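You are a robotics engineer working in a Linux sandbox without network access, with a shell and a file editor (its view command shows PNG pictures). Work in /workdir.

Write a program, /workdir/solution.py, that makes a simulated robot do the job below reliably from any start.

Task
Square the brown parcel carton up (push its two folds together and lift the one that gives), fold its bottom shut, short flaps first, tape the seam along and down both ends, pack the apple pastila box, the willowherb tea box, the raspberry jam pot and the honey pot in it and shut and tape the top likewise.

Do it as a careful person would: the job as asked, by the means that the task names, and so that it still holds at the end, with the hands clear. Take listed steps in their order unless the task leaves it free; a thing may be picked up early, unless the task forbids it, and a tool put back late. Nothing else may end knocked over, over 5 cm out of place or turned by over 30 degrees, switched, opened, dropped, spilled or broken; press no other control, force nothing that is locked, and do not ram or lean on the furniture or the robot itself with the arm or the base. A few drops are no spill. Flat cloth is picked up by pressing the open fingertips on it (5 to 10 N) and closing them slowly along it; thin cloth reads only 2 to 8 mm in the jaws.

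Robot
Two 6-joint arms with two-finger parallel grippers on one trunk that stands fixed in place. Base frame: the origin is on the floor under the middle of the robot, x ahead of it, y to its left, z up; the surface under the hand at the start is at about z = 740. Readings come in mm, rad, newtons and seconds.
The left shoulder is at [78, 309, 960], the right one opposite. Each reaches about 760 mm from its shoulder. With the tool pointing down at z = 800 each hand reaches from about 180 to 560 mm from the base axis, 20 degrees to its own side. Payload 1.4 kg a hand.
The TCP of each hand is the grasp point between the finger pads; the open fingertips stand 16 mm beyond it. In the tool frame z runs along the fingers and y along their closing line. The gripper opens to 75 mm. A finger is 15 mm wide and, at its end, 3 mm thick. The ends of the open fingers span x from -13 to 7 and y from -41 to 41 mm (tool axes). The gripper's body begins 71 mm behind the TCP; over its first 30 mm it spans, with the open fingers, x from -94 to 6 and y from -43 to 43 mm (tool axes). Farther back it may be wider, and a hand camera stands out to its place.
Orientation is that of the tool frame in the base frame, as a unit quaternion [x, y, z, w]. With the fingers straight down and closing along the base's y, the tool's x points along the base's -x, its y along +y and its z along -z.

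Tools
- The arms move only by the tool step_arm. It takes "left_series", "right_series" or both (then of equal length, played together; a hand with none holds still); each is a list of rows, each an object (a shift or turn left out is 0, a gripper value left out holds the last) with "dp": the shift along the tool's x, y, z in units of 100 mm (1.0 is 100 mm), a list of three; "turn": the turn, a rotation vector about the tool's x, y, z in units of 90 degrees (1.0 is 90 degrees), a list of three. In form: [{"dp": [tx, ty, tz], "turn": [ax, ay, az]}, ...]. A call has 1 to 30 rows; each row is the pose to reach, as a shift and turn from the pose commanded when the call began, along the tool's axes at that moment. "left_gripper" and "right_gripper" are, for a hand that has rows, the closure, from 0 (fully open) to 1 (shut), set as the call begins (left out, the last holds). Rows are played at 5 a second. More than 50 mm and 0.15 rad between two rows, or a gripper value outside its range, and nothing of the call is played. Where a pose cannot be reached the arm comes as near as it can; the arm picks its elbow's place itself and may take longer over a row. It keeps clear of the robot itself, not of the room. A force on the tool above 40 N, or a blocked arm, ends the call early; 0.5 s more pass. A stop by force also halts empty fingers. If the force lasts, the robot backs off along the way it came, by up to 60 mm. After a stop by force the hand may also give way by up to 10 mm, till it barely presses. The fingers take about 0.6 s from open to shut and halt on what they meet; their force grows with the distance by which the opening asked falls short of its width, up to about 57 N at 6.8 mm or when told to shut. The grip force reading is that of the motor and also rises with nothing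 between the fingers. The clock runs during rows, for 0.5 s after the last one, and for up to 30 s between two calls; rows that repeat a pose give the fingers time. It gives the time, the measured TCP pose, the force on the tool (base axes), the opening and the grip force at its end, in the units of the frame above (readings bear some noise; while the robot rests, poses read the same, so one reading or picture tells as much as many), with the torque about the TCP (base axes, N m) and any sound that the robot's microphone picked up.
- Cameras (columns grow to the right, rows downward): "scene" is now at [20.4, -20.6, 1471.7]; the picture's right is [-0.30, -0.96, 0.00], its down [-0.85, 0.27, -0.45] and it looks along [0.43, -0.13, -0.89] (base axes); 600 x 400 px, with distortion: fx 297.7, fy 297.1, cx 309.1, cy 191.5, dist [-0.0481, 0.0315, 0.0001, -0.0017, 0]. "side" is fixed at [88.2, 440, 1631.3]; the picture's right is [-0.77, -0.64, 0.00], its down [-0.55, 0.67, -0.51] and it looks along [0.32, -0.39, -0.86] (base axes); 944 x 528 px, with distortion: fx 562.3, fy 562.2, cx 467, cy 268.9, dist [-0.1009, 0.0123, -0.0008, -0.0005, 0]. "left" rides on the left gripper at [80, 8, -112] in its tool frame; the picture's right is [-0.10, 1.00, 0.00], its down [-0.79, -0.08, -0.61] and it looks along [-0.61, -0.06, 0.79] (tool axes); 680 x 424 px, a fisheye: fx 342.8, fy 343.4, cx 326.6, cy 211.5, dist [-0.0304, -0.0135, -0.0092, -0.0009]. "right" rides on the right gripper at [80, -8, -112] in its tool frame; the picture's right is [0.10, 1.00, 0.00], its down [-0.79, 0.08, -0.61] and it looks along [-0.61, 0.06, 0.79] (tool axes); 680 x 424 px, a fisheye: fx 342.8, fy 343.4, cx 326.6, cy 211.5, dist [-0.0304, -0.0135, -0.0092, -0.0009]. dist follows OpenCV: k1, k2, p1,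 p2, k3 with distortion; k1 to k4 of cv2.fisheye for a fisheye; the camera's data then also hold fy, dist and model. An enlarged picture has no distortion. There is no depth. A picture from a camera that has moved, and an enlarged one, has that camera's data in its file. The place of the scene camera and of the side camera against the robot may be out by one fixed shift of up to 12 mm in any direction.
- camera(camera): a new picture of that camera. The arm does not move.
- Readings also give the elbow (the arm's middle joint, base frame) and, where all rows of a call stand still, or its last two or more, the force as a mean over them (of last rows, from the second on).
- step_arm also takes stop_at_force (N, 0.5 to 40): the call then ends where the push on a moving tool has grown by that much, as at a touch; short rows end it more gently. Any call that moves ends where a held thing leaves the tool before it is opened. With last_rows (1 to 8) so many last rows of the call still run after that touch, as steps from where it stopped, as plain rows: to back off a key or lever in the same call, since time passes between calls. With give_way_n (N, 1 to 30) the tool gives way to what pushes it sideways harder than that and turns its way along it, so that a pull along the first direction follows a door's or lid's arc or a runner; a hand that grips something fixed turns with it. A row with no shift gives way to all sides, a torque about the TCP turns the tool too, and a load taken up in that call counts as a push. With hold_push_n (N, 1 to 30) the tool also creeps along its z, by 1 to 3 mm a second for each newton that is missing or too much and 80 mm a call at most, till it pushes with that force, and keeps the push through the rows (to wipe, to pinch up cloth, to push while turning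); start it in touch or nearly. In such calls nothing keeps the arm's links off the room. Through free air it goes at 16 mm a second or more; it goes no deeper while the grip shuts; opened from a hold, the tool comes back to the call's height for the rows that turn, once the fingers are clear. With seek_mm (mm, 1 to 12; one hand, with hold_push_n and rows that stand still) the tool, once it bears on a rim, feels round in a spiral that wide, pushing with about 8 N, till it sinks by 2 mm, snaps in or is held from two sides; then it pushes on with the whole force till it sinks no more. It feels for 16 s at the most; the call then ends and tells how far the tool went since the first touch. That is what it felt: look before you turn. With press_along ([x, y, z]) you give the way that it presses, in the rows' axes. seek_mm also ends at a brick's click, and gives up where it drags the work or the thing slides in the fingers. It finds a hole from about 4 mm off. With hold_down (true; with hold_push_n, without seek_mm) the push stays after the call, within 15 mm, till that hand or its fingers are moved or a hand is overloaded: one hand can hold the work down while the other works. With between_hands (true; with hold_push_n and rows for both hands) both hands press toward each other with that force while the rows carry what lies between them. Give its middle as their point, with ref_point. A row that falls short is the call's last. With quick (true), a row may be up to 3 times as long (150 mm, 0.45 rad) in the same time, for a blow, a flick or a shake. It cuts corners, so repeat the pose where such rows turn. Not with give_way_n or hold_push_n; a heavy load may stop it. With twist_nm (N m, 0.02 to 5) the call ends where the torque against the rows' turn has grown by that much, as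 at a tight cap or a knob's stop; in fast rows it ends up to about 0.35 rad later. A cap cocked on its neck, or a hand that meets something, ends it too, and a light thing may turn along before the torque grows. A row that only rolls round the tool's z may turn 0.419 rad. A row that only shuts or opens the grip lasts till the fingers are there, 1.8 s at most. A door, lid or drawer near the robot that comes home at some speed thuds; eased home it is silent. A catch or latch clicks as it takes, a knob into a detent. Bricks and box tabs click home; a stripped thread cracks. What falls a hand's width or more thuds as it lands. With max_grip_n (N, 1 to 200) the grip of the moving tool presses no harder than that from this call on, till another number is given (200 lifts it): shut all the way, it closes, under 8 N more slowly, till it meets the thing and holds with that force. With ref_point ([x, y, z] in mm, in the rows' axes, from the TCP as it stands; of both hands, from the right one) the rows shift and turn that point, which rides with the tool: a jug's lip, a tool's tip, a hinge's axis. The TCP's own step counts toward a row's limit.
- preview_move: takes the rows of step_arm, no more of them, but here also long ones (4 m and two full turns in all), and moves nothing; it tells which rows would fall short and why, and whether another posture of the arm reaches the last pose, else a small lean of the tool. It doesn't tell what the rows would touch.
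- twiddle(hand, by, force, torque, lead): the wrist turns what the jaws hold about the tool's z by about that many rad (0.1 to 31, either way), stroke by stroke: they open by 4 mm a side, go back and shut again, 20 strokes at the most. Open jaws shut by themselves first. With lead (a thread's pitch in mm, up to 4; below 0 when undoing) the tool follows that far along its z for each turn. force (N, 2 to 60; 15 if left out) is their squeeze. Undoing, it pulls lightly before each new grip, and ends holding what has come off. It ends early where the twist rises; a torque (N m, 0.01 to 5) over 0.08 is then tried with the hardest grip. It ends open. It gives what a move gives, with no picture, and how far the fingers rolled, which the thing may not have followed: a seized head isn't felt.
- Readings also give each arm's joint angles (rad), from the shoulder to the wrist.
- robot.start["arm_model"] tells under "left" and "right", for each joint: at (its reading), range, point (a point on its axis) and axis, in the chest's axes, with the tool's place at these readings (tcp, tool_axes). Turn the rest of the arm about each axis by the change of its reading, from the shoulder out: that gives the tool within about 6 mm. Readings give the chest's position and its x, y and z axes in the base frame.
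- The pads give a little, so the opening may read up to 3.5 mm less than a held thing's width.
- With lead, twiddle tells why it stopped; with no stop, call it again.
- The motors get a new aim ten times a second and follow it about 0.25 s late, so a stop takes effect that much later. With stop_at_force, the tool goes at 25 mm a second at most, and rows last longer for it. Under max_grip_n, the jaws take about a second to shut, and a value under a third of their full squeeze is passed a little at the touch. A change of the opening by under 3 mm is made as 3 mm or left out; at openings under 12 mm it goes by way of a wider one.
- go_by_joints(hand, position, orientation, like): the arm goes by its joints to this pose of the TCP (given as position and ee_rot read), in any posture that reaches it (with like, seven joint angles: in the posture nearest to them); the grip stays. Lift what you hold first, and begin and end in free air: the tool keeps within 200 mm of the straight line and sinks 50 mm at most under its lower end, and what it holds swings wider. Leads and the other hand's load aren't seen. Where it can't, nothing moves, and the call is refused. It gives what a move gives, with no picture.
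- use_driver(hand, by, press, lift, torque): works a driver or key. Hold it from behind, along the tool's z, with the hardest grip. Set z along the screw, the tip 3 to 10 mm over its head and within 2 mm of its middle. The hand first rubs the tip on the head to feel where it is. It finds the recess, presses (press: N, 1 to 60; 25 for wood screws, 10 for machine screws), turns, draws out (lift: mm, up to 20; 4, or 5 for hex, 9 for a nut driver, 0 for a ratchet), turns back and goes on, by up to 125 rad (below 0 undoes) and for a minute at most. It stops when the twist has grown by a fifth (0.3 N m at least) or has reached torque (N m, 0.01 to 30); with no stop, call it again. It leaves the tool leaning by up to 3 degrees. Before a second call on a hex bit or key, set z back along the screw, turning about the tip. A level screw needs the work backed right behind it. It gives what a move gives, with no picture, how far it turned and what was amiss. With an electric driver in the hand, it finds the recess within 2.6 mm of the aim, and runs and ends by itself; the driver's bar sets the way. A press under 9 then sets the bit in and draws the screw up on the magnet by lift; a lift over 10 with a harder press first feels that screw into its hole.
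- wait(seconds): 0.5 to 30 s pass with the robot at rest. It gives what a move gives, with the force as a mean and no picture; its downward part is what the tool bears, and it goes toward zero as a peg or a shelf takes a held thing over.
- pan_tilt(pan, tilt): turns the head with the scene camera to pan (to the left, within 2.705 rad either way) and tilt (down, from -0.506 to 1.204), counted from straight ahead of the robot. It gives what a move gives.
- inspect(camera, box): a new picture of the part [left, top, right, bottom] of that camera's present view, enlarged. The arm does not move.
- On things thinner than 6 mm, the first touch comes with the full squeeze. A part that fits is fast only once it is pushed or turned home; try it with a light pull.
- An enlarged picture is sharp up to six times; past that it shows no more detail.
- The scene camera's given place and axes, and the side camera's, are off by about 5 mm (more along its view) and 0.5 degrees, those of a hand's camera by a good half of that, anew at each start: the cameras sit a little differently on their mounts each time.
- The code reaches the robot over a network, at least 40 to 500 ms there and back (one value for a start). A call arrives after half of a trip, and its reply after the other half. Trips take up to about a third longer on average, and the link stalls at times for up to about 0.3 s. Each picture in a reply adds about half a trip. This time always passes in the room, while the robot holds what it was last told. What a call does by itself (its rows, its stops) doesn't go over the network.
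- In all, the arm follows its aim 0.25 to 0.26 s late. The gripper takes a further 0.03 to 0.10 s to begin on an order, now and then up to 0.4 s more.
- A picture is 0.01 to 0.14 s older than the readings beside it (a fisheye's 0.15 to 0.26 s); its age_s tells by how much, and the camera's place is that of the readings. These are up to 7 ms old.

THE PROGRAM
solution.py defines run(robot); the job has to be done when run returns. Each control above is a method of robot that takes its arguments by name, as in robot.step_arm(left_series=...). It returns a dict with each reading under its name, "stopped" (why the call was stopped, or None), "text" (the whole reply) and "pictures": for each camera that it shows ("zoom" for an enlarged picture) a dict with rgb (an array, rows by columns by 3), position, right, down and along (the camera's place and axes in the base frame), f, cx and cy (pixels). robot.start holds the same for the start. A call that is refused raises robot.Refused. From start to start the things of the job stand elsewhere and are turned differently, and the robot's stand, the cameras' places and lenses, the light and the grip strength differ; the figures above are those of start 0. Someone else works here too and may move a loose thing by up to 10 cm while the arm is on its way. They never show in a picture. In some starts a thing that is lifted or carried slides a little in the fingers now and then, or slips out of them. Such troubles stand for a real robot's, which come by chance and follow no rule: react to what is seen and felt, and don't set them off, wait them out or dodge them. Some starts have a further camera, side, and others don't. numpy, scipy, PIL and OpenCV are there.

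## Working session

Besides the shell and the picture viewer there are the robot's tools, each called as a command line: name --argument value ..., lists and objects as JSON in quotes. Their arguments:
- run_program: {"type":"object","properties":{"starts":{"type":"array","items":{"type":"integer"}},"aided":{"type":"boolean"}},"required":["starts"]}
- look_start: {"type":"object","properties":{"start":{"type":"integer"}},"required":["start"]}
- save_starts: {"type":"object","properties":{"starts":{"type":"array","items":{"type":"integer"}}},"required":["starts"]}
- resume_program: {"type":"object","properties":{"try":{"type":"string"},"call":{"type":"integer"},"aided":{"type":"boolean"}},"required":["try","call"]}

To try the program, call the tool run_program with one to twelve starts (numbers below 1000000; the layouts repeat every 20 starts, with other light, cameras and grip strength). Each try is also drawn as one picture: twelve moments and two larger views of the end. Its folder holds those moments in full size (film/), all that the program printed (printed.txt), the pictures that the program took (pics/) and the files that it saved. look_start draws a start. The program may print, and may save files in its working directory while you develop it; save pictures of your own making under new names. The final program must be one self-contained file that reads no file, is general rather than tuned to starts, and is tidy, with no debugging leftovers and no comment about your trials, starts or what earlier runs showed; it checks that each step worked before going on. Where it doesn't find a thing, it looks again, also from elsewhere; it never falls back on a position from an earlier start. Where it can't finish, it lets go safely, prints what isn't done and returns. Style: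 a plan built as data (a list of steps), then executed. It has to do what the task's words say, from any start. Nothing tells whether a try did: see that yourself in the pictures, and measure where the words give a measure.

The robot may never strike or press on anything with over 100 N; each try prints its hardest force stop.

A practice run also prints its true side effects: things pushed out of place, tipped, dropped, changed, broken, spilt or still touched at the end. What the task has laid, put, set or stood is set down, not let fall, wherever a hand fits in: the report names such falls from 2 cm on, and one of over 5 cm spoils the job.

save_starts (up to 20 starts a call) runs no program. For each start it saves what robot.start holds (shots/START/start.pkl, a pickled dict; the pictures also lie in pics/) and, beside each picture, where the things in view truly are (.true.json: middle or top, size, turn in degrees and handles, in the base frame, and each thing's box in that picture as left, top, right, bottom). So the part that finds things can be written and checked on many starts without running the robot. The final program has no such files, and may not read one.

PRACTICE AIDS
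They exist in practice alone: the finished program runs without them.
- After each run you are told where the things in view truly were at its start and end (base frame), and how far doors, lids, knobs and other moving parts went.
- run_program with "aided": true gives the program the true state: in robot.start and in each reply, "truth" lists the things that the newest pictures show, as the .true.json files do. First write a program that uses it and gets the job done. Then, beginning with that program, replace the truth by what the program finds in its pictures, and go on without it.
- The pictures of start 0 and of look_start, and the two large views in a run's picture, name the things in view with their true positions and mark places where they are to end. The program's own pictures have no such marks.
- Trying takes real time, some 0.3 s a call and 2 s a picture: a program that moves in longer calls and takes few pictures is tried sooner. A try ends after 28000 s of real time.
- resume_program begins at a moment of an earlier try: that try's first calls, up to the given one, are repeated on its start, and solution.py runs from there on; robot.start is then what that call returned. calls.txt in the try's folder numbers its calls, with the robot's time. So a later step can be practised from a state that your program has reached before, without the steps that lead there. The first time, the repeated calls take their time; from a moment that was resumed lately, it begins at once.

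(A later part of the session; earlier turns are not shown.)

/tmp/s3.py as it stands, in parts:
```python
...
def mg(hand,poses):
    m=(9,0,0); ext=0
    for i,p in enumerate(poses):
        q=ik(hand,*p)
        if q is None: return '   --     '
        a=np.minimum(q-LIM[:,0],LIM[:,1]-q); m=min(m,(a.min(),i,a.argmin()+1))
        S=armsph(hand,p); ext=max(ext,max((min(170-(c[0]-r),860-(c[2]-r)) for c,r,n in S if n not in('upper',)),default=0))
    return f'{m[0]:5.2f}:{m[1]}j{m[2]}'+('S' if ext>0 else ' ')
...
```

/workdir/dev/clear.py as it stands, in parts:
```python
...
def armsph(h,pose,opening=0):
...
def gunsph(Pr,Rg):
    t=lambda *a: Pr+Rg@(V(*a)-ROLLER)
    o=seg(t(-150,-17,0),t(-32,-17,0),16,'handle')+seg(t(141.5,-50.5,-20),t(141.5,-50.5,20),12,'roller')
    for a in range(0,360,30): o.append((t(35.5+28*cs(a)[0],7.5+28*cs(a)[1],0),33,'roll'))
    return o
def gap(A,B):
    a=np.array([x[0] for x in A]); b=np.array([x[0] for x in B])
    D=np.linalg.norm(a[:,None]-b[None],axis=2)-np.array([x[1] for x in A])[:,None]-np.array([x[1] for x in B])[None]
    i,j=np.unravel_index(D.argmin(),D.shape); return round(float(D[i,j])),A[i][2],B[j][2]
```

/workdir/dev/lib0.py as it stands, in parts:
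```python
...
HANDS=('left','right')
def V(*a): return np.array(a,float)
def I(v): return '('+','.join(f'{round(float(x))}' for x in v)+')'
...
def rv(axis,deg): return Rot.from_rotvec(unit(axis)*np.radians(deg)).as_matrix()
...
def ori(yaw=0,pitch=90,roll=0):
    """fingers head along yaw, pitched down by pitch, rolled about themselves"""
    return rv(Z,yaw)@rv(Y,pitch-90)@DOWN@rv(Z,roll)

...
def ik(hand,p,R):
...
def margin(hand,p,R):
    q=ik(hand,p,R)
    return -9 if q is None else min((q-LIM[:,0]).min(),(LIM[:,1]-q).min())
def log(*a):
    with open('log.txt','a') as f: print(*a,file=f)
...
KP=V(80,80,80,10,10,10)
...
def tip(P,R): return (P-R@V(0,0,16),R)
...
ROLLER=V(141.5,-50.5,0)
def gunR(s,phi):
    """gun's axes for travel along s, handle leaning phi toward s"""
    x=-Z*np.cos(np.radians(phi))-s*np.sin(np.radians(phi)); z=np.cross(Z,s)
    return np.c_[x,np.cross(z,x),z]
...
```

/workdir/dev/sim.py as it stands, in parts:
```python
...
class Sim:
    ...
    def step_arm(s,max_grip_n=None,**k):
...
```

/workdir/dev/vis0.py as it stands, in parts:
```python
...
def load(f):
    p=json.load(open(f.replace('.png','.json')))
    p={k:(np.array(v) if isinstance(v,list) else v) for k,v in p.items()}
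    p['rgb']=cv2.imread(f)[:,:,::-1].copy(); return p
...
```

```bash
cd /workdir && cat > /tmp/s4.py <<'E'
exec(open('/tmp/s3.py').read().split('for zt in')[0])
for zt,phi,lean in ((915,85,0),(915,100,0),(845,85,10),(845,75,10)):
 for cx,cy,yaw in [(420,-190,-10),(420,-190,0),(450,-170,0),(430,-190,10),(400,-150,0)]:
    u=rv(Z,yaw)@Y; v=np.cross(u,Z); T=V(cx,cy,zt); Rg=rv(u,lean)@gunR(u,phi)
    def gp(d,z): P=T+u*d+Z*z; return (P+Rg@(h-ROLLER),Rg@Rrel)
    path=[(120,0),(116,-48)]
    if any(ik('right',*gp(*p)) is None for p in path): print(zt,phi,cx,cy,yaw,'no'); continue
    S=[s for d,z in path for s in gunsph(T+u*d+Z*z,Rg)+armsph('right',gp(d,z),22) if s[2]!='roller']
    a=np.array([x[0] for x in S]); ra=np.array([x[1] for x in S])
    def f(x,show=False):
        pose=tip(T+u*x[0]+v*x[1],rv(Z,yaw)@ori(*x[2:])); m=margin('left',*pose)
        if m<.3 or ik('left',pose[0]+V(15,-15,0),pose[1]) is None: return 200-m
        A=armsph('left',pose); low=min(p[2]-r-T[2] for p,r,n in A if n!='finger')
        A=[s for s in A if s[2]!='finger']; b=np.array([x[0] for x in A]); rb=np.array([x[1] for x in A])
        if show: return I(x),gap(A,S)
        return -min((np.linalg.norm(a[:,None]-b[None],axis=2)-ra[:,None]-rb[None]).min(),low*4)
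    r=differential_evolution(f,[(-30,75),(-40,50),(-150,-20),(20,80),(-150,150)],maxiter=30,popsize=12,seed=1,polish=False)
    print(zt,phi,cx,cy,yaw,mg('right',[gp(*p) for p in path]),*f(r.x,1) if r.fun<100 else '-')
E
python3 /tmp/s4.py
```

```text
915 85 420 -190 -10  0.29:0j5  (40,-18,-44,59,-25) (35, 'fore', 'fore')
915 85 420 -190 0  0.38:0j5  (26,31,-38,47,15) (29, 'fore', 'fore')
915 85 450 -170 0  0.41:0j5  (-5,-39,-66,43,-15) (34, 'fore', 'fore')
915 85 430 -190 10  0.37:1j4  (-27,-5,-81,40,-65) (26, 'wrist', 'roll')
915 85 400 -150 0  0.31:0j5  (35,13,-40,48,9) (43, 'cam', 'cam')
915 100 420 -190 -10  0.28:0j5  (15,10,-57,45,-22) (55, 'fore', 'fore')
915 100 420 -190 0  0.34:1j6  (53,14,-59,54,-22) (43, 'plate', 'roll')
915 100 450 -170 0  0.33:1j6  (22,-7,-23,40,-60) (22, 'fore', 'fore')
915 100 430 -190 10  0.26:1j4S (19,-1,-57,44,-18) (59, 'fore', 'fore')
915 100 400 -150 0  0.30:0j5  (66,5,-28,58,123) (25, 'fore', 'fore')
845 85 420 -190 -10  0.36:0j5  (47,-38,-80,55,-56) (32, 'fore', 'fore')
845 85 420 -190 0  0.43:0j5  (27,31,-55,53,-43) (44, 'fore', 'fore')
845 85 450 -170 0  0.47:0j5  (29,-27,-77,55,-48) (46, 'fore', 'fore')
845 85 430 -190 10  0.53:0j5S (17,-20,-76,55,-46) (57, 'fore', 'fore')
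845 85 400 -150 0  0.38:0j5  (17,-13,-78,55,-46) (56, 'fore', 'fore')
845 75 420 -190 -10  0.38:0j5  (56,-38,-80,58,-51) (16, 'fore', 'fore')
845 75 420 -190 0  0.46:0j5  (30,19,-64,54,-27) (31, 'wrist', 'roll')
845 75 450 -170 0  0.49:0j5  (31,-9,-72,55,-34) (31, 'wrist', 'roll')
845 75 430 -190 10  0.56:0j5  (17,-18,-70,57,-40) (47, 'fore', 'fore')
845 75 400 -150 0  0.40:0j5  (22,44,-51,54,-26) (42, 'wrist', 'roll')
```

```bash
cd /workdir && cat > /tmp/s5.py <<'E'
exec(open('dev/lib0.py').read())
import glob
np.set_printoptions(precision=2)
for run in ('038','003','004'):
    f=glob.glob(f'runs/{run}*/log.pkl')
    if not f: continue
    L=pickle.load(open(f[0],'rb')); print(run,len(L))
    for h in HANDS:
        prev=None; k=0
        for i,e in enumerate(L):
            if 'cmd' not in e or h+'_position' not in e: continue
            qc=ik(h,*e['cmd'][h]); qm=ik(h,V(*e[h+'_position']),Rot.from_quat(e[h+'_ee_rot']).as_matrix())
            if prev is not None and qc is not None and np.abs(qm-prev).max()>.2 and k<14:
                k+=1; print(h,i,'dq',qm-prev,'tau',(qc-qm)*KP)
            prev=qm
E
python3 /tmp/s5.py
```

```text
038 140
left 3 dq [-1.08  0.6  -0.4  -0.65  0.32 -1.19] tau [-0.12  1.14 -1.42 -0.03  0.1  -0.08]
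left 4 dq [-0.    0.25  0.13 -0.4   0.01 -0.  ] tau [ 0.01  1.94  0.53 -0.2   0.04 -0.04]
left 30 dq [-0.22  0.    0.05 -0.37 -0.29  0.03] tau [-0.91  0.39 -1.46 -0.52  0.17  0.02]
left 32 dq [-0.03 -0.79  0.66  0.05  0.01 -0.01] tau [-0.33 -0.95  0.43  0.17 -0.04 -0.04]
left 41 dq [-0.01  0.38 -0.52  0.05  0.12  0.01] tau [-0.6   1.44 -2.09  0.16  0.03  0.03]
left 42 dq [-0.01  0.25  0.09 -0.35 -0.   -0.  ] tau [-0.38  1.24  0.54 -0.07  0.01  0.02]
left 46 dq [ 0.19 -0.27 -0.    0.32  0.15  0.12] tau [-0.8  -1.75 -2.52 -0.24  0.42 -0.04]
left 50 dq [-0.06  0.12 -0.35  0.42 -0.09  0.01] tau [-0.56  1.34 -1.94  0.18 -0.06 -0.06]
left 66 dq [ 0.   -0.03 -0.18  0.21  0.    0.  ] tau [ 0.2  -1.15 -2.04  0.23  0.03  0.01]
left 75 dq [ 0.01 -0.06 -0.2   0.33 -0.    0.01] tau [ 0.55 -0.62 -0.75  0.25  0.08  0.05]
left 76 dq [ 0.01  0.02 -0.32  0.29  0.    0.01] tau [ 0.58  1.93 -2.37  0.25  0.09  0.06]
left 78 dq [ 0.32 -0.03  0.57 -0.75  0.83  1.16] tau [ 0.53 -1.45  0.76 -0.06  0.11  0.07]
left 87 dq [-0.03 -0.1   0.21 -0.18 -0.08  0.1 ] tau [-0.72  0.08  2.45 -0.09 -0.12  0.13]
left 88 dq [-0.04 -0.08  0.2  -0.2  -0.08  0.13] tau [-0.66  0.17  2.31 -0.03 -0.1   0.16]
right 3 dq [-0.97  0.53 -0.18 -0.31 -0.41 -0.93] tau [-0.01  1.01 -1.12  0.02 -0.12 -0.03]
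right 4 dq [ 0.    0.15  0.07 -0.24 -0.   -0.  ] tau [-0.07  1.73  0.42 -0.11 -0.11 -0.03]
right 30 dq [-0.21  0.08 -0.14  0.13  0.   -0.23] tau [ 0.18  0.79 -0.66  0.15 -0.34  0.  ]
right 33 dq [ 0.23 -0.02  0.2  -0.25 -0.02  0.25] tau [ 0.27  1.03  1.26 -0.13  0.31 -0.  ]
right 34 dq [-0.22  0.03 -0.23  0.3   0.01 -0.24] tau [-0.37  0.85 -0.86  0.06 -0.07 -0.07]
right 35 dq [ 0.29 -0.05  0.29 -0.43 -0.02  0.35] tau [ 1.87  5.95  4.77 -0.71  0.61 -0.12]
right 36 dq [-0.29  0.02 -0.23  0.41  0.01 -0.34] tau [-0.3   0.59 -0.79  0.07  0.06 -0.07]
right 37 dq [ 0.25 -0.01  0.3  -0.55 -0.12  0.34] tau [ 2.63 10.7   6.4  -0.7   1.66 -0.43]
right 38 dq [-0.27 -0.02 -0.25  0.55  0.11 -0.37] tau [-0.48  0.72 -0.88  0.06  0.12 -0.09]
right 39 dq [-0.05 -0.   -0.19  0.21  0.   -0.05] tau [-0.42  0.76 -1.15  0.09  0.08 -0.1 ]
right 41 dq [-0.32  0.01  0.04  0.08 -0.25 -0.3 ] tau [-0.02  0.8   0.1  -0.02 -0.12 -0.04]
right 42 dq [ 0.01  0.15  0.28 -0.44 -0.    0.01] tau [ 0.16  0.89  0.73 -0.01 -0.13  0.03]
right 46 dq [ 0.27 -0.14 -0.15  0.06  0.    0.35] tau [ 1.54 -1.3  -0.76  0.31 -0.37  0.23]
right 57 dq [-0.1   0.04 -0.19  0.3  -0.05 -0.13] tau [-0.52  0.43 -0.75  0.11 -0.11 -0.06]
004 18
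right 2 dq [ 0.04  0.5  -0.5   0.02  0.02  0.03] tau [ 0.44  1.12 -0.79  0.06  0.11  0.11]
right 5 dq [ 0.31  0.12 -0.08  0.14  0.63  0.91] tau [ 0.1   1.44 -1.39  0.15  0.03  0.06]
right 8 dq [-0.03 -0.91  1.07 -1.39 -1.96 -1.09] tau [ 0.35  0.56 -1.01  0.06 -0.08 -0.  ]
right 12 dq [-0.04  0.27 -0.09 -0.18 -0.04  1.55] tau [-0.22  1.04  0.66 -0.16 -0.08  0.19]
right 14 dq [ 0.01 -0.1  -0.    0.11 -0.   -0.75] tau [ 0.25 -1.26  0.21  0.11  0.04 -0.17]
right 16 dq [ 0.07 -0.24  0.21  0.03  0.07 -1.58] tau [ 0.32 -0.72  0.49  0.03  0.07 -0.06]
```

```bash
cd /workdir && grep -h ">>" runs/*/log.txt runs/*/printed.txt | cut -c1-330 | sort | uniq -c | sort -rn | head -20; python3 - <<'E'
import pickle,glob
S=set()
for f in glob.glob('runs/*/log.pkl'):
    for e in pickle.load(open(f,'rb')):
        if e.get('stopped'): S.add(e['stopped'][:200])
print(*S,sep='\n')
s=pickle.load(open('shots/1/start.pkl','rb')); print(s.keys()); print({k:v for k,v in s['pictures']['scene'].items() if k!='rgb'})
L=pickle.load(open('runs/040_start1/log.pkl','rb')); print(L[150].keys(),L[148].keys())
E
cat runs/040_start1/pics/188_zoom.json; tail -5 runs/040_start1/calls.txt | cut -c1-200; cat dev/dry.py dev/mont.py
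```

```text
     17    >> ['heard: rip']
      8    >> ['stops so far: 1, the hardest at 43 N']
      6    >> ['stops so far: 2, the hardest at 44 N']
      4    >> ['heard: snap']
      1    >> ['stops so far: 2, the hardest at 44 N', 'stopped in row 14 (right hand): the force on the tool passed its limit at 44 N (the readings are from after the stop); the commanded pose is now the measured one']
      1    >> ['stops so far: 1, the hardest at 43 N', 'stopped in row 2 (left hand): the force on the tool passed its limit at 43 N (the readings are from after the stop); the commanded pose is now the measured one']
      1    >> ['stops so far: 1, the hardest at 40 N', 'stopped in row 6 (right hand): the force on the tool passed its limit at 40 N (the readings are from after the stop); the commanded pose is now the measured one']
      1    >> ['stops so far: 1', 'stopped in row 5 (right hand): the arm was blocked (hand on something outside); the commanded pose is now the measured one']
      1    >> ['stopped in row 2 (right hand): the held thing left the tool; the commanded pose is now the measured one']
      1    >> ['right hand out of reach, approached as far as the arm can: row 7 (row 7: joint 4 at its end (1 is at the shoulder); short by 9.0 mm and 0.0 rad)']
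      1    >> ['right hand out of reach, approached as far as the arm can: row 4 (row 4: joint 4 at its end (1 is at the shoulder); short by 8.0 mm and 0.0 rad)']
      1    >> ['right hand out of reach, approached as far as the arm can: row 3 (row 3: joint 4 at its end (1 is at the shoulder); short by 7.0 mm and 0.0 rad)']
      1    >> ['right hand out of reach, approached as far as the arm can: row 2 (row 2: joint 4 at its end (1 is at the shoulder); short by 8.0 mm and 0.0 rad)']
      1    >> ['right hand out of reach, approached as far as the arm can: row 11 (row 11: joint 4 at its end (1 is at the shoulder); short by 10.0 mm and 0.017 rad)']
      1    >> ['heard: snap, rip']
      1    >> ["right joints allow a turn about the tool's z of: [2.793, -1.222]"]
      1    >> ["right joints allow a turn about the tool's z of: [2.094, -1.92]"]
      1    >> ["right joints allow a turn about the tool's z of: [1.92, -2.269]"]
      1    >> ["right joints allow a turn about the tool's z of: [1.222, -2.793]"]
      1    >> ["right joints allow a turn about the tool's z of: [0.873, -3.316]"]
stopped in row 5 (right hand): the arm was blocked (hand on something outside); the commanded pose is now the measured one
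stopped in row 2 (right hand): the held thing left the tool; the commanded pose is now the measured one
stopped in row 6 (right hand): the force on the tool passed its limit at 40 N (the readings are from after the stop); the commanded pose is now the measured one
stopped in row 14 (right hand): the force on the tool passed its limit at 44 N (the readings are from after the stop); the commanded pose is now the measured one
stopped in row 2 (left hand): the force on the tool passed its limit at 43 N (the readings are from after the stop); the commanded pose is now the measured one
dict_keys(['stopped', 'text', 'clock', 'left_position', 'left_ee_rot', 'left_ft_force', 'left_ft_torque', 'left_opening', 'left_finger_force', 'left_joint angles', 'left_elbow', 'right_position', 'right_ee_rot', 'right_ft_force', 'right_ft_torque', 'right_opening', 'right_finger_force', 'right_joint angles', 'right_elbow', 'chest position', 'chest axes', 'head pan, tilt', 'pictures', 'arm_model'])
{'position': array([  20.7,  -13.6, 1470.5]), 'right': array([-0.1994, -0.9799,  0.    ]), 'down': array([-0.884 ,  0.1799, -0.4314]), 'along': array([ 0.4227, -0.086 , -0.9022]), 'f': 327.6, 'cx': 309.1, 'cy': 191.5, 'fy': 327.0, 'dist': array([-0.0481,  0.0315,  0.0001, -0.0017,  0.    ]), 'model': 'radial', 'age_s': 0.039}
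dict_keys(['stopped', 'clock', 'left_position', 'left_ee_rot', 'left_ft_force', 'left_ft_torque', 'left_opening', 'left_finger_force', 'left_joint angles', 'left_elbow', 'right_position', 'right_ee_rot', 'right_ft_force', 'right_ft_torque', 'right_opening', 'right_finger_force', 'right_joint angles', 'right_elbow', "right joints allow a turn about the tool's z of", 'chest position', 'chest axes', 'head pan, tilt', 'heard', 'truth', 'cmd', 'dq']) dict_keys(['stopped', '3.93 times; it has an f, cx and cy of its own', 'truth', 'cmd'])
{"position": [27.2, -52.6, 1494.9], "right": [-0.5824, -0.8129, -0.0001], "down": [-0.5941, 0.4257, -0.6825], "along": [0.5548, -0.3974, -0.7309], "f": 1288.4, "cx": 347.4, "cy": 104.7, "age_s": 0.05}160 302.3 s step_arm
161 302.5 s inspect
162 302.8 s camera
163 303.1 s inspect
164 304.1 s step_arm
"""ideal-kinematics dry run: dry.py START  |  dry.py START RUNDIR CALL"""
import sys, os, pickle, runpy, numpy as np, copy
from scipy.spatial.transform import Rotation as Rot
class Mock:
    class Refused(Exception): pass
    dry=True
    def __init__(s,st):
        s.start=st; s.s=dict(st,text='',stopped=None)
    def out(s): return dict(s.s)
    def step_arm(s,**k):
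        for h in ('left','right'):
            if h+'_series' in k:
                r=k[h+'_series'][-1]; R=Rot.from_quat(s.s[h+'_ee_rot'])
                s.s[h+'_position']=list(np.array(s.s[h+'_position'])+R.apply(r['dp'])*100)
                s.s[h+'_ee_rot']=list((R*Rot.from_rotvec(np.array(r['turn'])*np.pi/2)).as_quat())
        return s.out()
    def go_by_joints(s,hand,position,orientation,**k):
        s.s[hand+'_position']=position; s.s[hand+'_ee_rot']=orientation; return s.out()
    def __getattr__(s,n): return lambda **k: s.out()
import json,glob
st=pickle.load(open(f'/workdir/shots/{sys.argv[1]}/start.pkl','rb'))
st['truth']=[t for f in glob.glob(f'/workdir/shots/{sys.argv[1]}/pics/*.true.json') for t in json.load(open(f))['things']]
st['truth'].append({'name':'red tape gun','centre':[466,-557,769],'yaw':10,'tilt':0})
st['pictures']['zoom']=st['pictures']['scene']
if len(sys.argv)>2:
    L=pickle.load(open(glob.glob(f'/workdir/runs/{sys.argv[2]}*/log.pkl')[0],'rb')); e=L[int(sys.argv[3])]
    st=dict(st,**dict(e,truth=st['truth']+e['truth']))
os.makedirs('/tmp/dry',exist_ok=True); os.chdir('/tmp/dry'); open('log.txt','w')
runpy.run_path('/workdir/solution.py')['run'](Mock(st)); print('dry ok')
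import sys, cv2, numpy as np
def mont(files, out, cols=3, w=None, labels=True):
    ims=[cv2.imread(f) if isinstance(f,str) else f for f in files]
    if w is None: w=ims[0].shape[1]
    ims=[cv2.resize(i,(w,int(i.shape[0]*w/i.shape[1])),interpolation=cv2.INTER_AREA if i.shape[1]>w else cv2.INTER_CUBIC) for i in ims]
    h=max(i.shape[0] for i in ims)
    rows=(len(ims)+cols-1)//cols
    M=np.zeros((rows*h,cols*w,3),np.uint8)
    for k,i in enumerate(ims):
        r,c=divmod(k,cols)
        if labels and isinstance(files[k],str):
            t='/'.join(files[k].replace('/pics','').replace('.png','').split('/')[-2:])
            cv2.putText(i,t,(4,14),0,0.45,(0,0,0),3); cv2.putText(i,t,(4,14),0,0.45,(0,255,255),1)
        M[r*h:r*h+i.shape[0],c*w:(c+1)*w]=i
    cv2.imwrite(out,M)
if __name__=='__main__':
    mont(sys.argv[4:],sys.argv[1],int(sys.argv[2]),int(sys.argv[3]))
```

```bash
mkdir -p /workdir/src && cd /workdir && cat > src/a_arms.py <<'E'
"""Make up a parcel carton with two arms, pack four goods in it and tape it shut.

Lengths are in mm, angles in degrees and forces in newtons, all in the base frame, unless a
name says otherwise. The job is the list PLAN at the end of the file; run() executes it.
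"""
from dataclasses import dataclass, field, replace

import cv2
import numpy as np
from scipy import ndimage, optimize
from scipy.spatial.transform import Rotation

TABLE = 740.0
X, Y, Z = np.eye(3)
HANDS = ("left", "right")


class Trouble(Exception):
    """A step did not come out as it should."""


# ---------------------------------------------------------------- geometry

def vec(*values):
    return np.array(values, float)


def unit(v):
    return v / np.linalg.norm(v)


def cos_sin(angle):
    return np.cos(np.radians(angle)), np.sin(np.radians(angle))


def wrap(angle, period=360):
    return (angle + period / 2) % period - period / 2


def turn(axis, angle):
    return cv2.Rodrigues(unit(axis) * np.radians(angle))[0]


def rotvec(R):
    return Rotation.from_matrix(R).as_rotvec()


def heading(yaw, pitch, roll=0):
    """Tool axes for fingers that head along yaw, are pitched down and rolled about themselves."""
    return turn(Z, yaw) @ turn(Y, pitch + 90) @ turn(Z, roll)


@dataclass
class Place:
    """An upright frame on the table: x away from the robot, y to its left when yaw is 0."""
    x: float
    y: float
    yaw: float = 0.0

    @property
    def R(self):
        return turn(Z, self.yaw)

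    def at(self, x=0.0, y=0.0, z=0.0):
        return vec(self.x, self.y, TABLE) + self.R @ vec(x, y, z)

    def local(self, point):
        return self.R.T @ (point - self.at())

    def near(self, other, distance, angle):
        return (np.hypot(self.x - other.x, self.y - other.y) < distance
                and abs(wrap(self.yaw - other.yaw)) < angle)


# ---------------------------------------------------------------- arms

SHOULDER = {"left": vec(60, 300, 960), "right": vec(60, -300, 960)}
UPPER_ARM, FOREARM, FOREARM_BEND = 264.0, np.hypot(245, 60), np.arctan2(60, 245)
WRIST_TO_TCP = vec(44, 0, 166.3)
JOINT_LOW = vec(-2.57, -1.52, 0.05, -1.52, 0.05, -2.04)
JOINT_HIGH = vec(2.57, 2.04, 3.04, 1.52, 3.09, 2.04)
STIFFNESS = vec(80, 80, 80, 10, 10, 10)               # N m per rad
FRICTION = vec(0.3, 0.85, 0.85, 0.09, 0.07, 0.05)     # N m
FINGERTIP = vec(0, 0, 16)


@dataclass
class Goal:
    """A pose of the TCP, with the force and torque (N, N m) that the tool is to exert there."""
    p: np.ndarray
    R: np.ndarray
    wrench: np.ndarray = field(default_factory=lambda: np.zeros(6))

    @property
    def tip(self):
        return self.p + self.R @ FINGERTIP

    def pushing(self, force, at=None):
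        lever = ((self.tip if at is None else at) - self.p) / 1000
        return Goal(self.p, self.R, self.wrench + np.r_[force, np.cross(lever, force)])

    def shifted(self, shift):
        return Goal(self.p + shift, self.R, self.wrench)

    def toward(self, other, share):
        R = self.R @ Rotation.from_rotvec(rotvec(self.R.T @ other.R) * share).as_matrix()
        return Goal(self.p + (other.p - self.p) * share, R,
                    self.wrench + (other.wrench - self.wrench) * share)

    def rows_to(self, other, step):
        """How many rows the way to the other pose takes, as a real number."""
        return max(np.linalg.norm(other.p - self.p) / step,
                   np.linalg.norm(rotvec(self.R.T @ other.R)) / 0.14)


def tip_at(point, R, spot=FINGERTIP):
    """The goal that puts a spot of the tool on a point."""
    return Goal(point - R @ spot, R)


def solve_joints(hand, goal):
    """Joint angles (rad) for a pose, and the room (rad) that is left to the arm's limits."""
    wrist = goal.p - goal.R @ WRIST_TO_TCP - SHOULDER[hand]
    azimuth = np.arctan2(wrist[1], wrist[0])
    out = vec(np.cos(azimuth), np.sin(azimuth), 0)
    fingers = goal.R[:, 2]
    pitch = np.arctan2(-fingers[2], fingers @ out)
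    yaw = np.arccos(np.clip(fingers[1] * out[0] - fingers[0] * out[1], -1, 1))
    unrolled = -np.cos(pitch) * Z - np.sin(pitch) * out
    roll = np.arctan2(-unrolled @ goal.R[:, 1], unrolled @ goal.R[:, 0])
    ahead, up = wrist @ out - 20 - 74 * np.cos(pitch), wrist[2] + 74 * np.sin(pitch)
    slack = 510 - np.hypot(ahead, up)
    span = np.clip(510 - slack, 60, 510)
    rise = np.arctan2(up, ahead) + np.arccos(
        (UPPER_ARM ** 2 + span ** 2 - FOREARM ** 2) / (2 * UPPER_ARM * span))
    droop = FOREARM_BEND - np.arctan2(up - UPPER_ARM * np.sin(rise), ahead - UPPER_ARM * np.cos(rise))
    q = vec(azimuth, np.pi / 2 - rise, droop + rise, pitch - droop, yaw, roll)
    return q, min((q - JOINT_LOW).min(), (JOINT_HIGH - q).min(), slack / 100)


def joints(hand, goal):
    return solve_joints(hand, goal)[0]


def room(hand, goals):
    return min(solve_joints(hand, goal)[1] for goal in goals)


def pose_of(hand, q):
    out = vec(np.cos(q[0]), np.sin(q[0]), 0)
    droop = q[1] + q[2] - np.pi / 2
    pitch = droop + q[3]
    ahead = 20 + UPPER_ARM * np.sin(q[1]) + FOREARM * np.cos(FOREARM_BEND - droop) + 74 * np.cos(pitch)
    up = UPPER_ARM * np.cos(q[1]) + FOREARM * np.sin(FOREARM_BEND - droop) - 74 * np.sin(pitch)
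    azimuth, pitch, yaw, roll = np.degrees([q[0], pitch, q[4], q[5]])
    R = heading(azimuth, pitch) @ turn(X, yaw - 90) @ turn(Z, roll)
    return Goal(SHOULDER[hand] + out * ahead + Z * up + R @ WRIST_TO_TCP, R)


def jacobian(hand, q):
    here, columns = pose_of(hand, q), []
    for nudge in 1e-5 * np.eye(6):
        there = pose_of(hand, q + nudge)
        spin = there.R @ here.R.T
        columns.append(np.r_[(there.p - here.p) / 1000, spin[2, 1], spin[0, 2], spin[1, 0]] / 1e-5)
    return np.array(columns).T


class Arms:
    """Moves the soft arms. Each command leads its goal by what the joints give under the
    wanted push and under their own friction, and by a trim that takes out what is left."""

    def __init__(self, robot):
        self.robot, self.reading = robot, robot.start
        self.goal = {hand: self.pose(hand) for hand in HANDS}
        self.command = dict(self.goal)
        self.drag = {hand: np.zeros(6) for hand in HANDS}
        self.trim = {hand: np.zeros(6) for hand in HANDS}
        self.sounds = ""

    def pose(self, hand):
        return Goal(vec(*self.reading[hand + "_position"]),
                    Rotation.from_quat(self.reading[hand + "_ee_rot"]).as_matrix())

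    def opening(self, hand):
        return self.reading[hand + "_opening"]

    def note(self, reply):
        self.reading = reply
        self.sounds += " " + str(reply.get("heard", ""))

    def heard(self):
        """The sounds since this was last asked."""
        sounds, self.sounds = self.sounds, ""
        return sounds

    def wait(self, seconds):
        self.note(self.robot.wait(seconds=seconds))

    def move(self, left=None, right=None, step=40, jaws=None, hold=0, **options):
        """Go straight through the goals of each hand, both in step. False if stopped on the way."""
        ways = {hand: way if isinstance(way, list) else [way]
                for hand, way in zip(HANDS, (left, right)) if way is not None}
        for hand in jaws or {}:
            ways.setdefault(hand, [self.goal[hand]])
        rows = []
        for leg in range(max(map(len, ways.values()))):
            begin = dict(self.goal)
            end = {hand: way[min(leg, len(way) - 1)] for hand, way in ways.items()}
            count = int(max(begin[hand].rows_to(end[hand], step) for hand in ways)) + 1
            for k in range(1, count + 1):
                last = rows[-1] if rows else self.command
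                row = {hand: self.lead(hand, begin[hand].toward(end[hand], k / count)) for hand in ways}
                parts = int(max(last[hand].rows_to(row[hand], min(step + 15, 49)) for hand in ways)) + 1
                rows += [{hand: last[hand].toward(row[hand], j / parts) for hand in ways}
                         for j in range(1, parts + 1)]
        rows += rows[-1:] * hold
        for hand, opening in (jaws or {}).items():
            options[hand + "_gripper"] = 1 - opening / 75
        return all(self.play(rows[first:first + 30], options) for first in range(0, len(rows), 30))

    def lead(self, hand, goal):
        """Take this goal as the hand's next one and give the command for it."""
        q = joints(hand, goal)
        self.drag[hand] = np.clip(self.drag[hand] + (q - joints(hand, self.goal[hand])) / 0.004, -1, 1)
        self.goal[hand] = goal
        torque = FRICTION * self.drag[hand]
        if goal.wrench.any():
            torque = torque + jacobian(hand, q).T @ goal.wrench
        q = np.clip(q + torque / STIFFNESS + self.trim[hand], JOINT_LOW, JOINT_HIGH)
        return pose_of(hand, q)

    def play(self, rows, options):
        series = {}
        for hand in rows[0]:
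            begin = self.command[hand]
            series[hand + "_series"] = [
                {"dp": (begin.R.T @ (row[hand].p - begin.p) / 100).tolist(),
                 "turn": (rotvec(begin.R.T @ row[hand].R) / (np.pi / 2)).tolist()} for row in rows]
        self.note(self.robot.step_arm(**series, **options))
        self.command.update(rows[-1])
        if not self.reading["stopped"] and "out of reach" not in self.reading["text"]:
            return True
        for hand in rows[0]:
            self.command[hand] = self.goal[hand] = self.pose(hand)
            self.drag[hand], self.trim[hand] = np.zeros(6), np.zeros(6)
        return False

    def swing(self, left=None, right=None, **options):
        """Go through free air by the joints."""
        ends = {hand: goal for hand, goal in zip(HANDS, (left, right)) if goal is not None}
        for _ in range(2):
            spans = {hand: (joints(hand, self.goal[hand]), joints(hand, end)) for hand, end in ends.items()}
            count = int(max(np.abs(b - a).max() for a, b in spans.values()) / 0.35) + 1
            ways = {}
            for hand, (a, b) in spans.items():
                self.trim[hand] = np.zeros(6)
                ways[hand] = [replace(pose_of(hand, a + (b - a) * share),
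                                      wrench=self.goal[hand].toward(ends[hand], share).wrench)
                              for share in np.arange(1, count + 1) / count]
            if self.move(**ways, **options):
                return
        raise Trouble("an arm was stopped on its way")

    def reach(self, left=None, right=None, **options):
        """Move, then take out what the hands have fallen short by."""
        arrived = self.move(left, right, **options)
        off = {hand: self.goal[hand] for hand, way in zip(HANDS, (left, right)) if way is not None
               and np.linalg.norm(self.goal[hand].tip - self.pose(hand).tip) > 2.5}
        for hand, goal in off.items():
            self.correct(hand, goal)
        return arrived and (not off or self.move(**off))

    def correct(self, hand, goal, gain=0.9):
        miss = joints(hand, goal) - joints(hand, self.pose(hand))
        self.trim[hand] = np.clip(self.trim[hand] + gain * miss, -0.06, 0.06)
E
cat > src/z_dev.py <<'E'


# ================================================================ DEV HARNESS
import pickle, glob, json, os, traceback, time
np.set_printoptions(precision=1, suppress=True, linewidth=200)
def I(v): return '(' + ','.join(f'{round(float(x))}' for x in v) + ')'
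def log(*a, **k):
    with open('log.txt', 'a') as f: f.write(' '.join(map(str, a)) + '\n')
print = log
def tstate(T, n):
    N = {k.replace('brown parcel carton', 'c'): t for k, t in T.items() if t['n'] == n}; o = ''
    if 'c' in N: c = N['c']; o += f"c{I(c['centre'])} y{c['yaw'] + 90:.0f} t{c['tilt']:.0f}"
    for k, t in sorted(N.items()):
        if 'now' in t and abs(t['now']) > 2.5 and 'back wall' not in k and not ('right wall' in k and 'c left wall' in N): o += ' ' + ''.join(w[0] for w in k.split()[1:3]) + f"{t['now']:.0f}"
    return o
class Proxy:
    def __init__(s, robot):
        s.robot, s.start, s.Refused, s.n, s.T, s.calls, s.job = robot, robot.start, robot.Refused, 0, {}, [], None
        s.take(robot.start)
    def take(s, r):
        for t in r.get('truth', []): s.T[t['name']] = dict(t, n=s.n)
    def __getattr__(s, name):
        def call(**kw):
            r = getattr(s.robot, name)(**kw); s.n += 1; s.take(r)
            s.calls.append(dict({k: v for k, v in r.items() if k not in ('pictures', 'text')}, n=s.n, call=name))
            for cam, p in r.get('pictures', {}).items():
                cv2.imwrite(f'v{s.n:03d}_{cam}.png', p['rgb'][..., ::-1]); s.calls[-1]['pic'] = {k: v for k, v in p.items() if k != 'rgb'}
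            if name == 'step_arm':
                o = f'[{s.n}] ' + [f.name + ':' + str(f.lineno) for f in traceback.extract_stack() if f.name not in ('call', 'play', '<genexpr>', 'move', 'swing', 'reach')][-1]
                for h in HANDS:
                    if h + '_series' in kw:
                        m = Goal(vec(*r[h + '_position']), Rotation.from_quat(r[h + '_ee_rot']).as_matrix())
                        o += f" {h[0].upper()}{I(m.tip)} e{I(m.tip - s.job.arms.goal[h].tip)} F{I(r[h + '_ft_force'])} o{r[h + '_opening']:.0f}"
                extra = [l[:130] for l in r['text'].split('\n') if 'out of reach' in l or l.startswith(('heard', 'stopped'))]
                log(o, '|', tstate(s.T, s.n), *extra)
            return r
        return call
_lead = Arms.lead
def lead(self, hand, goal):
    q, m = solve_joints(hand, goal)
    if m < 0 and getattr(lead, 'n', None) != self.robot.n: lead.n = self.robot.n; log(f'   !! reach {hand} {I(goal.p)} q{I(np.degrees(q))} {m:.2f}')
    return _lead(self, hand, goal)
Arms.lead = lead
class Saver(pickle.Pickler):
    def persistent_id(s, o):
        if isinstance(o, Proxy): return 'robot'
        if isinstance(o, type) and globals().get(o.__name__) is o and o.__module__ == __name__: return o.__name__
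def run(robot):
    P = Proxy(robot); first = 0
    if RESUME:
        class Loader(pickle.Unpickler):
            def persistent_load(s, k): return P if k == 'robot' else globals()[k]
        first = RESUME[1]; job, P.n, P.T = Loader(open(glob.glob(f'/workdir/runs/{RESUME[0]}*/ck{first}.pkl')[0], 'rb')).load()
        fresh = Job(P)
        for a, b in ((job, fresh), (job.arms, fresh.arms), (job.eyes, fresh.eyes)):
            for k, v in vars(b).items(): vars(a).setdefault(k, v)
    else: job = Job(P)
    P.job = job
    try:
        for i, (name, action, *args) in list(enumerate(PLAN)) + [(len(PLAN), ('end', None))]:
            if i < first: continue
            Saver(open(f'ck{i}.pkl', 'wb')).dump((job, P.n, P.T)); log(f'=== {i} @{P.n} {name} t={job.arms.reading["clock"]:.0f} cpu={time.process_time():.0f}')
            if action is None or i == STOP: break
            action(job, *args)
    except Trouble as e: log('TROUBLE', e)
    except Exception: log('CRASH', traceback.format_exc()[-900:])
    pickle.dump(P.calls, open('calls.pkl', 'wb'))
E
cat > mk.sh <<'E'
#!/bin/bash
# mk.sh eyes(truth|see) stop [run step] ; extra patch file in $EXTRA
cd /workdir; cat src/a_arms.py src/b_things.py src/c_$1.py src/d_job.py src/z_dev.py $EXTRA > solution.py
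if [ -n "$3" ]; then echo "RESUME=('$3',$4)" >> solution.py; grep -h "=== $4 " runs/$3*/log.txt; ls -d runs/$3*; else echo "RESUME=None" >> solution.py; fi
echo "STOP=${2:-99}" >> solution.py; python3 -m py_compile solution.py
E
python3 - <<'E'
import json,glob,numpy as np
for i in range(20):
    T={}
    for f in glob.glob(f'/workdir/shots/{i}/pics/*.true.json'):
        for t in json.load(open(f))['things']: T[t['name']]=t
    print(i,*[f"{k.split()[-2][:4]}{tuple(int(x) for x in T[k]['centre'][:2])}{T[k]['yaw']+(0 if 'gun' in k else 90):+.0f}" for k in ('brown parcel carton','parcel goods board','apple pastila box','willowherb tea box','raspberry jam pot','honey pot','red tape gun') if k in T])
E
```

```text
0 parc(466, -163)-24 good(508, 90)-7 past(515, 89)-7 tea(599, 78)-7 jam(434, 144)-7 hone(423, 57)-7
1 parc(449, -173)+0 good(495, 100)-14 past(503, 98)-14 tea(584, 79)-14 jam(428, 162)-14 hone(407, 76)-14
2 parc(441, -173)-12 good(522, 129)+4 past(530, 130)+4 tea(613, 136)+4 jam(439, 168)+4 hone(445, 80)+4
3 parc(425, -174)-11 good(510, 110)+7 past(518, 111)+7 tea(601, 121)+7 jam(425, 144)+7 hone(436, 56)+7
4 parc(437, -175)+15 good(492, 106)+14 past(500, 108)+14 tea(582, 128)+14 jam(404, 130)+14 hone(425, 44)+14
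5 parc(449, -179)+15 past(529, 120)-17 tea(609, 95)-17 jam(458, 188)-17 hone(432, 104)-17
6 parc(432, -151)+10 past(479, 97)+17 tea(560, 122)+17 jam(382, 113)+17 hone(408, 29)+17
7 parc(427, -190)+5 past(509, 97)+4 tea(593, 103)+4 jam(419, 135)+4 hone(424, 47)+4
8 parc(439, -143)-13 past(503, 124)+2 tea(587, 127)+2 jam(413, 165)+2 hone(417, 77)+2
9 parc(420, -141)+24 good(504, 135)-4 past(512, 134)-4 tea(596, 129)-4 jam(427, 184)-4 hone(422, 96)-4
10 parc(439, -137)+11 good(500, 95)+10 past(507, 97)+10 tea(590, 111)+10 jam(413, 125)+10 hone(428, 39)+10
11 parc(467, -142)+0 good(499, 108)-28 past(506, 104)-28 tea(580, 65)-28 jam(449, 184)-28 hone(408, 107)-28
12 parc(465, -168)-17 past(497, 122)+4 tea(581, 128)+4 jam(406, 160)+4 hone(412, 72)+4 tape(494, -564)+5
13 parc(415, -167)-16 past(527, 127)+9 tea(609, 141)+9 jam(433, 156)+9 hone(447, 69)+9
14 parc(421, -172)-6 good(503, 98)-21 past(510, 96)-21 tea(588, 65)-21 jam(444, 169)-21 hone(412, 87)-21
15 parc(459, -185)+8 good(511, 133)-3 past(519, 133)-3 tea(603, 129)-3 jam(433, 181)-3 hone(429, 93)-3
16 parc(418, -167)-8 past(489, 128)-4 tea(573, 122)-4 jam(404, 178)-4 hone(398, 90)-4 tape(492, -549)-25
17 parc(422, -179)+19 good(521, 118)-29 past(528, 114)-29 tea(602, 74)-29 jam(472, 195)-29 hone(430, 118)-29 tape(452, -572)-2
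18 parc(459, -155)+11 good(479, 107)-1 past(487, 107)-1 tea(571, 105)-1 jam(400, 152)-1 hone(398, 64)-1
19 parc(420, -174)-10 past(506, 99)+22 tea(583, 131)+22 jam(408, 106)+22 hone(441, 25)+22
```

```bash
cd /workdir && cat runs/036*/log.txt | cut -c1-150 | head -24; cat runs/031*/log.txt | cut -c1-150 | head -24
```

```text
[78]  | l p(502,-56,964) e(0,-3,-8) r(1,1,0) F(6,-2,1) o52.8 | r p(419,-165,1018) e(2,-3,-4) r(-1,1,0) F(0,-1,-1) o0.0 
C(432,-202,861) u(-1,100,0) w(0,0,-100) bbf=-1 btf=1 lbf=62 lw=88 rbf=65 rw=88
[79]  | l p(502,-56,964) e(0,-3,-8) r(1,1,0) F(2,-1,0) o52.8 | r p(419,-159,965) e(2,-2,3) r(0,-1,0) F(1,-1,0) o0.0 
C(432,-202,861) u(-1,100,0) w(0,0,-100) bbf=-1 btf=1 lbf=62 lw=88 rbf=65 rw=88
[80] 25 | l p(502,-56,964) e(0,-3,-8) r(1,1,0) F(2,-2,0) o52.8 | r p(420,-159,953) e(3,-2,6) r(0,-1,0) F(-1,0,3) o0.0 
C(433,-200,861) u(-1,100,0) w(0,0,-100) bbf=-1 btf=1 lbf=68 lw=88 rbf=66 rw=88
[81] 12 | l p(502,-56,964) e(0,-3,-8) r(1,1,0) F(3,-2,0) o52.8 | r p(420,-158,940) e(6,1,14) r(1,-3,0) F(2,0,4) o0.0 
C(433,-200,861) u(-1,100,0) w(0,0,-100) bbf=-1 btf=1 lbf=79 lw=88 rbf=84 rw=88
[82] 0 | l p(502,-56,964) e(0,-3,-8) r(1,1,0) F(2,-1,0) o52.8 | r p(419,-157,927) e(10,4,20) r(2,-4,0) F(0,-1,5) o0.0 
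C(433,-200,861) u(-1,100,0) w(0,0,-100) bbf=-1 btf=1 ftf=1 lbf=91 lw=88 rbf=102 rw=88
[83] -6 | l p(502,-56,964) e(0,-3,-8) r(1,1,0) F(2,-1,0) o52.8 | r p(419,-158,919) e(12,4,22) r(2,-5,0) F(0,0,6) o0.0 
C(433,-200,861) u(-1,100,0) w(0,0,-100) bbf=-1 btf=1 ftf=1 lbf=99 lw=88 rbf=114 rw=88
[84]  | l p(502,-116,964) e(-1,4,2) r(0,0,0) F(-6,3,-1) o52.8 | r p(419,-158,919) e(12,4,22) r(2,-5,1) F(1,0,5) o0.0 
C(433,-200,861) u(-1,100,0) w(0,0,-100) bbf=-1 btf=1 ftf=1 lbf=99 lw=88 rbf=114 rw=88
[85]  | l p(505,-117,965) e(2,3,3) r(0,0,0) F(0,1,0) o2.5 | r p(418,-158,919) e(12,4,22) r(2,-4,0) F(-1,0,4) o0.0 
C(432,-200,861) u(-2,100,0) w(0,0,-100) bbf=1 btf=1 ftf=1 lbf=99 lw=87 rbf=114 rw=87
[87] 12 | l p(496,-117,964) e(6,0,12) r(-1,0,0) F(0,-1,3) o2.7 | r p(418,-157,919) e(12,4,22) r(2,-4,0) F(1,0,6) o0.0 
C(432,-200,861) u(-2,100,0) w(0,0,-100) bbf=11 btf=1 ftf=1 lbf=99 lw=87 rbf=114 rw=87
[88] 24 | l p(485,-117,960) e(6,-1,13) r(-1,0,0) F(2,-2,4) o2.7 | r p(418,-157,919) e(12,4,22) r(2,-4,0) F(2,0,6) o0.0 
C(432,-200,861) u(-2,100,0) w(0,0,-100) bbf=22 btf=1 ftf=1 lbf=99 lw=87 rbf=114 rw=87
[89] 33 | l p(478,-117,956) e(7,-1,13) r(-1,0,0) F(0,-1,4) o2.7 | r p(419,-157,919) e(12,4,22) r(2,-4,0) F(0,0,5) o0.0 
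C(431,-200,862) u(-2,100,0) w(1,0,-100) bbf=31 btf=1 ftf=1 lbf=99 lw=87 rbf=114 rw=87
[91]  | l p(478,-118,956) e(6,-2,13) r(-1,0,0) F(2,0,3) o2.7 | r p(417,-192,1013) e(0,0,-9) r(0,1,0) F(-1,1,-1) o0.0 
C(430,-200,862) u(-1,100,0) w(-1,-1,-100) bbf=32 btf=1 ftf=1 lbf=80 lw=87 rbf=88 rw=87
C(411,-297,814) u(3,100,0) w(100,-3,0) lw=91 rw=91
[42]  | l p(384,-160,815) e(4,-1,10) r(-1,0,0) F(-1,1,1) o0.0 | r p(374,-438,834) e(2,-5,4) r(-1,0,0) F(-2,0,1) o0.0 
[43]  | l p(385,-182,814) e(6,8,2) r(0,0,1) F(-2,5,0) o0.0 | r p(375,-411,826) e(2,-9,-5) r(-1,-1,0) F(1,-4,-1) o0.0 
[44]  | l p(384,-182,816) e(8,18,-19) r(4,1,2) F(1,3,0) o0.0 | r p(373,-409,831) e(5,-16,-10) r(-4,-1,0) F(0,-4,-1) o0.0 
C(414,-294,816) u(3,100,-2) w(100,-3,0) lw=91 rw=91
C(410,-292,836) u(4,100,-7) w(99,-5,-13) lw=91 rw=91
[46]  | l p(422,-94,934) e(1,15,-29) r(4,2,2) F(0,2,-2) o0.0 | r p(423,-323,945) e(2,-14,-12) r(-3,0,0) F(-1,-3,-2) o0.0 
C(412,-208,898) u(3,100,0) w(-40,2,-92) lw=89 rw=89
[47]  | l p(420,-95,912) e(6,15,-3) r(3,1,2) F(2,3,1) o0.0 | r p(436,-323,909) e(6,-15,2) r(-3,-2,-1) F(1,-2,1) o0.0 
C(431,-206,868) u(-5,100,6) w(0,6,-100) btf=1 lw=89 rw=89
C(428,-206,861) u(-5,100,0) w(0,0,-100) lw=89 rw=89
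[50]  | l p(411,-93,908) e(1,3,2) r(-1,0,0) F(-3,3,0) o0.0 | r p(436,-331,964) e(0,-1,-6) r(1,0,0) F(-1,-1,-2) o0.0 
C(428,-208,861) u(-6,100,0) w(0,0,-100) lw=89 rw=89
[51] 10 | l p(412,-95,907) e(1,8,2) r(0,0,0) F(-2,4,0) o0.0 | r p(440,-317,969) e(5,-10,-1) r(-1,-1,-1) F(2,-2,1) o0.0 
C(430,-208,862) u(-7,100,0) w(-1,-1,-100) lw=88 rbf=6 rw=88
[52] 20 | l p(412,-95,907) e(2,8,2) r(0,0,0) F(-3,3,1) o0.0 | r p(442,-312,968) e(8,-15,1) r(-2,-2,-1) F(2,-4,2) o0.0 
C(432,-208,861) u(-9,100,0) w(0,0,-100) lw=88 rbf=10 rw=88
[53] 35 | l p(412,-93,906) e(1,10,1) r(1,0,1) F(-2,4,2) o0.0 | r p(447,-306,966) e(14,-20,5) r(-3,-4,-2) F(2,-6,2) o0.0 
C(434,-206,861) u(-11,99,0) w(0,0,-100) lw=86 rbf=14 rw=86
[54] 55 | l p(412,-93,906) e(1,10,1) r(1,0,1) F(-2,5,1) o0.0 | r p(448,-294,960) e(15,-20,10) r(-3,-4,-1) F(3,-6,4) o0.0 
C(436,-206,861) u(-12,99,0) w(0,0,-100) lw=86 rbf=32 rw=86
[55] 75 | l p(412,-93,906) e(2,10,1) r(1,0,1) F(-2,4,0) o0.0 | r p(448,-281,948) e(15,-15,14) r(-2,-4,-1) F(1,-4,5) o0.0 
C(436,-206,861) u(-12,99,0) w(0,0,-100) bbf=-1 lw=86 rbf=57 rw=86
[56] 90 | l p(412,-92,906) e(2,10,1) r(1,0,1) F(-2,4,0) o0.0 | r p(448,-277,941) e(15,-12,20) r(-2,-5,-1) F(-1,-4,8) o0.0 
```

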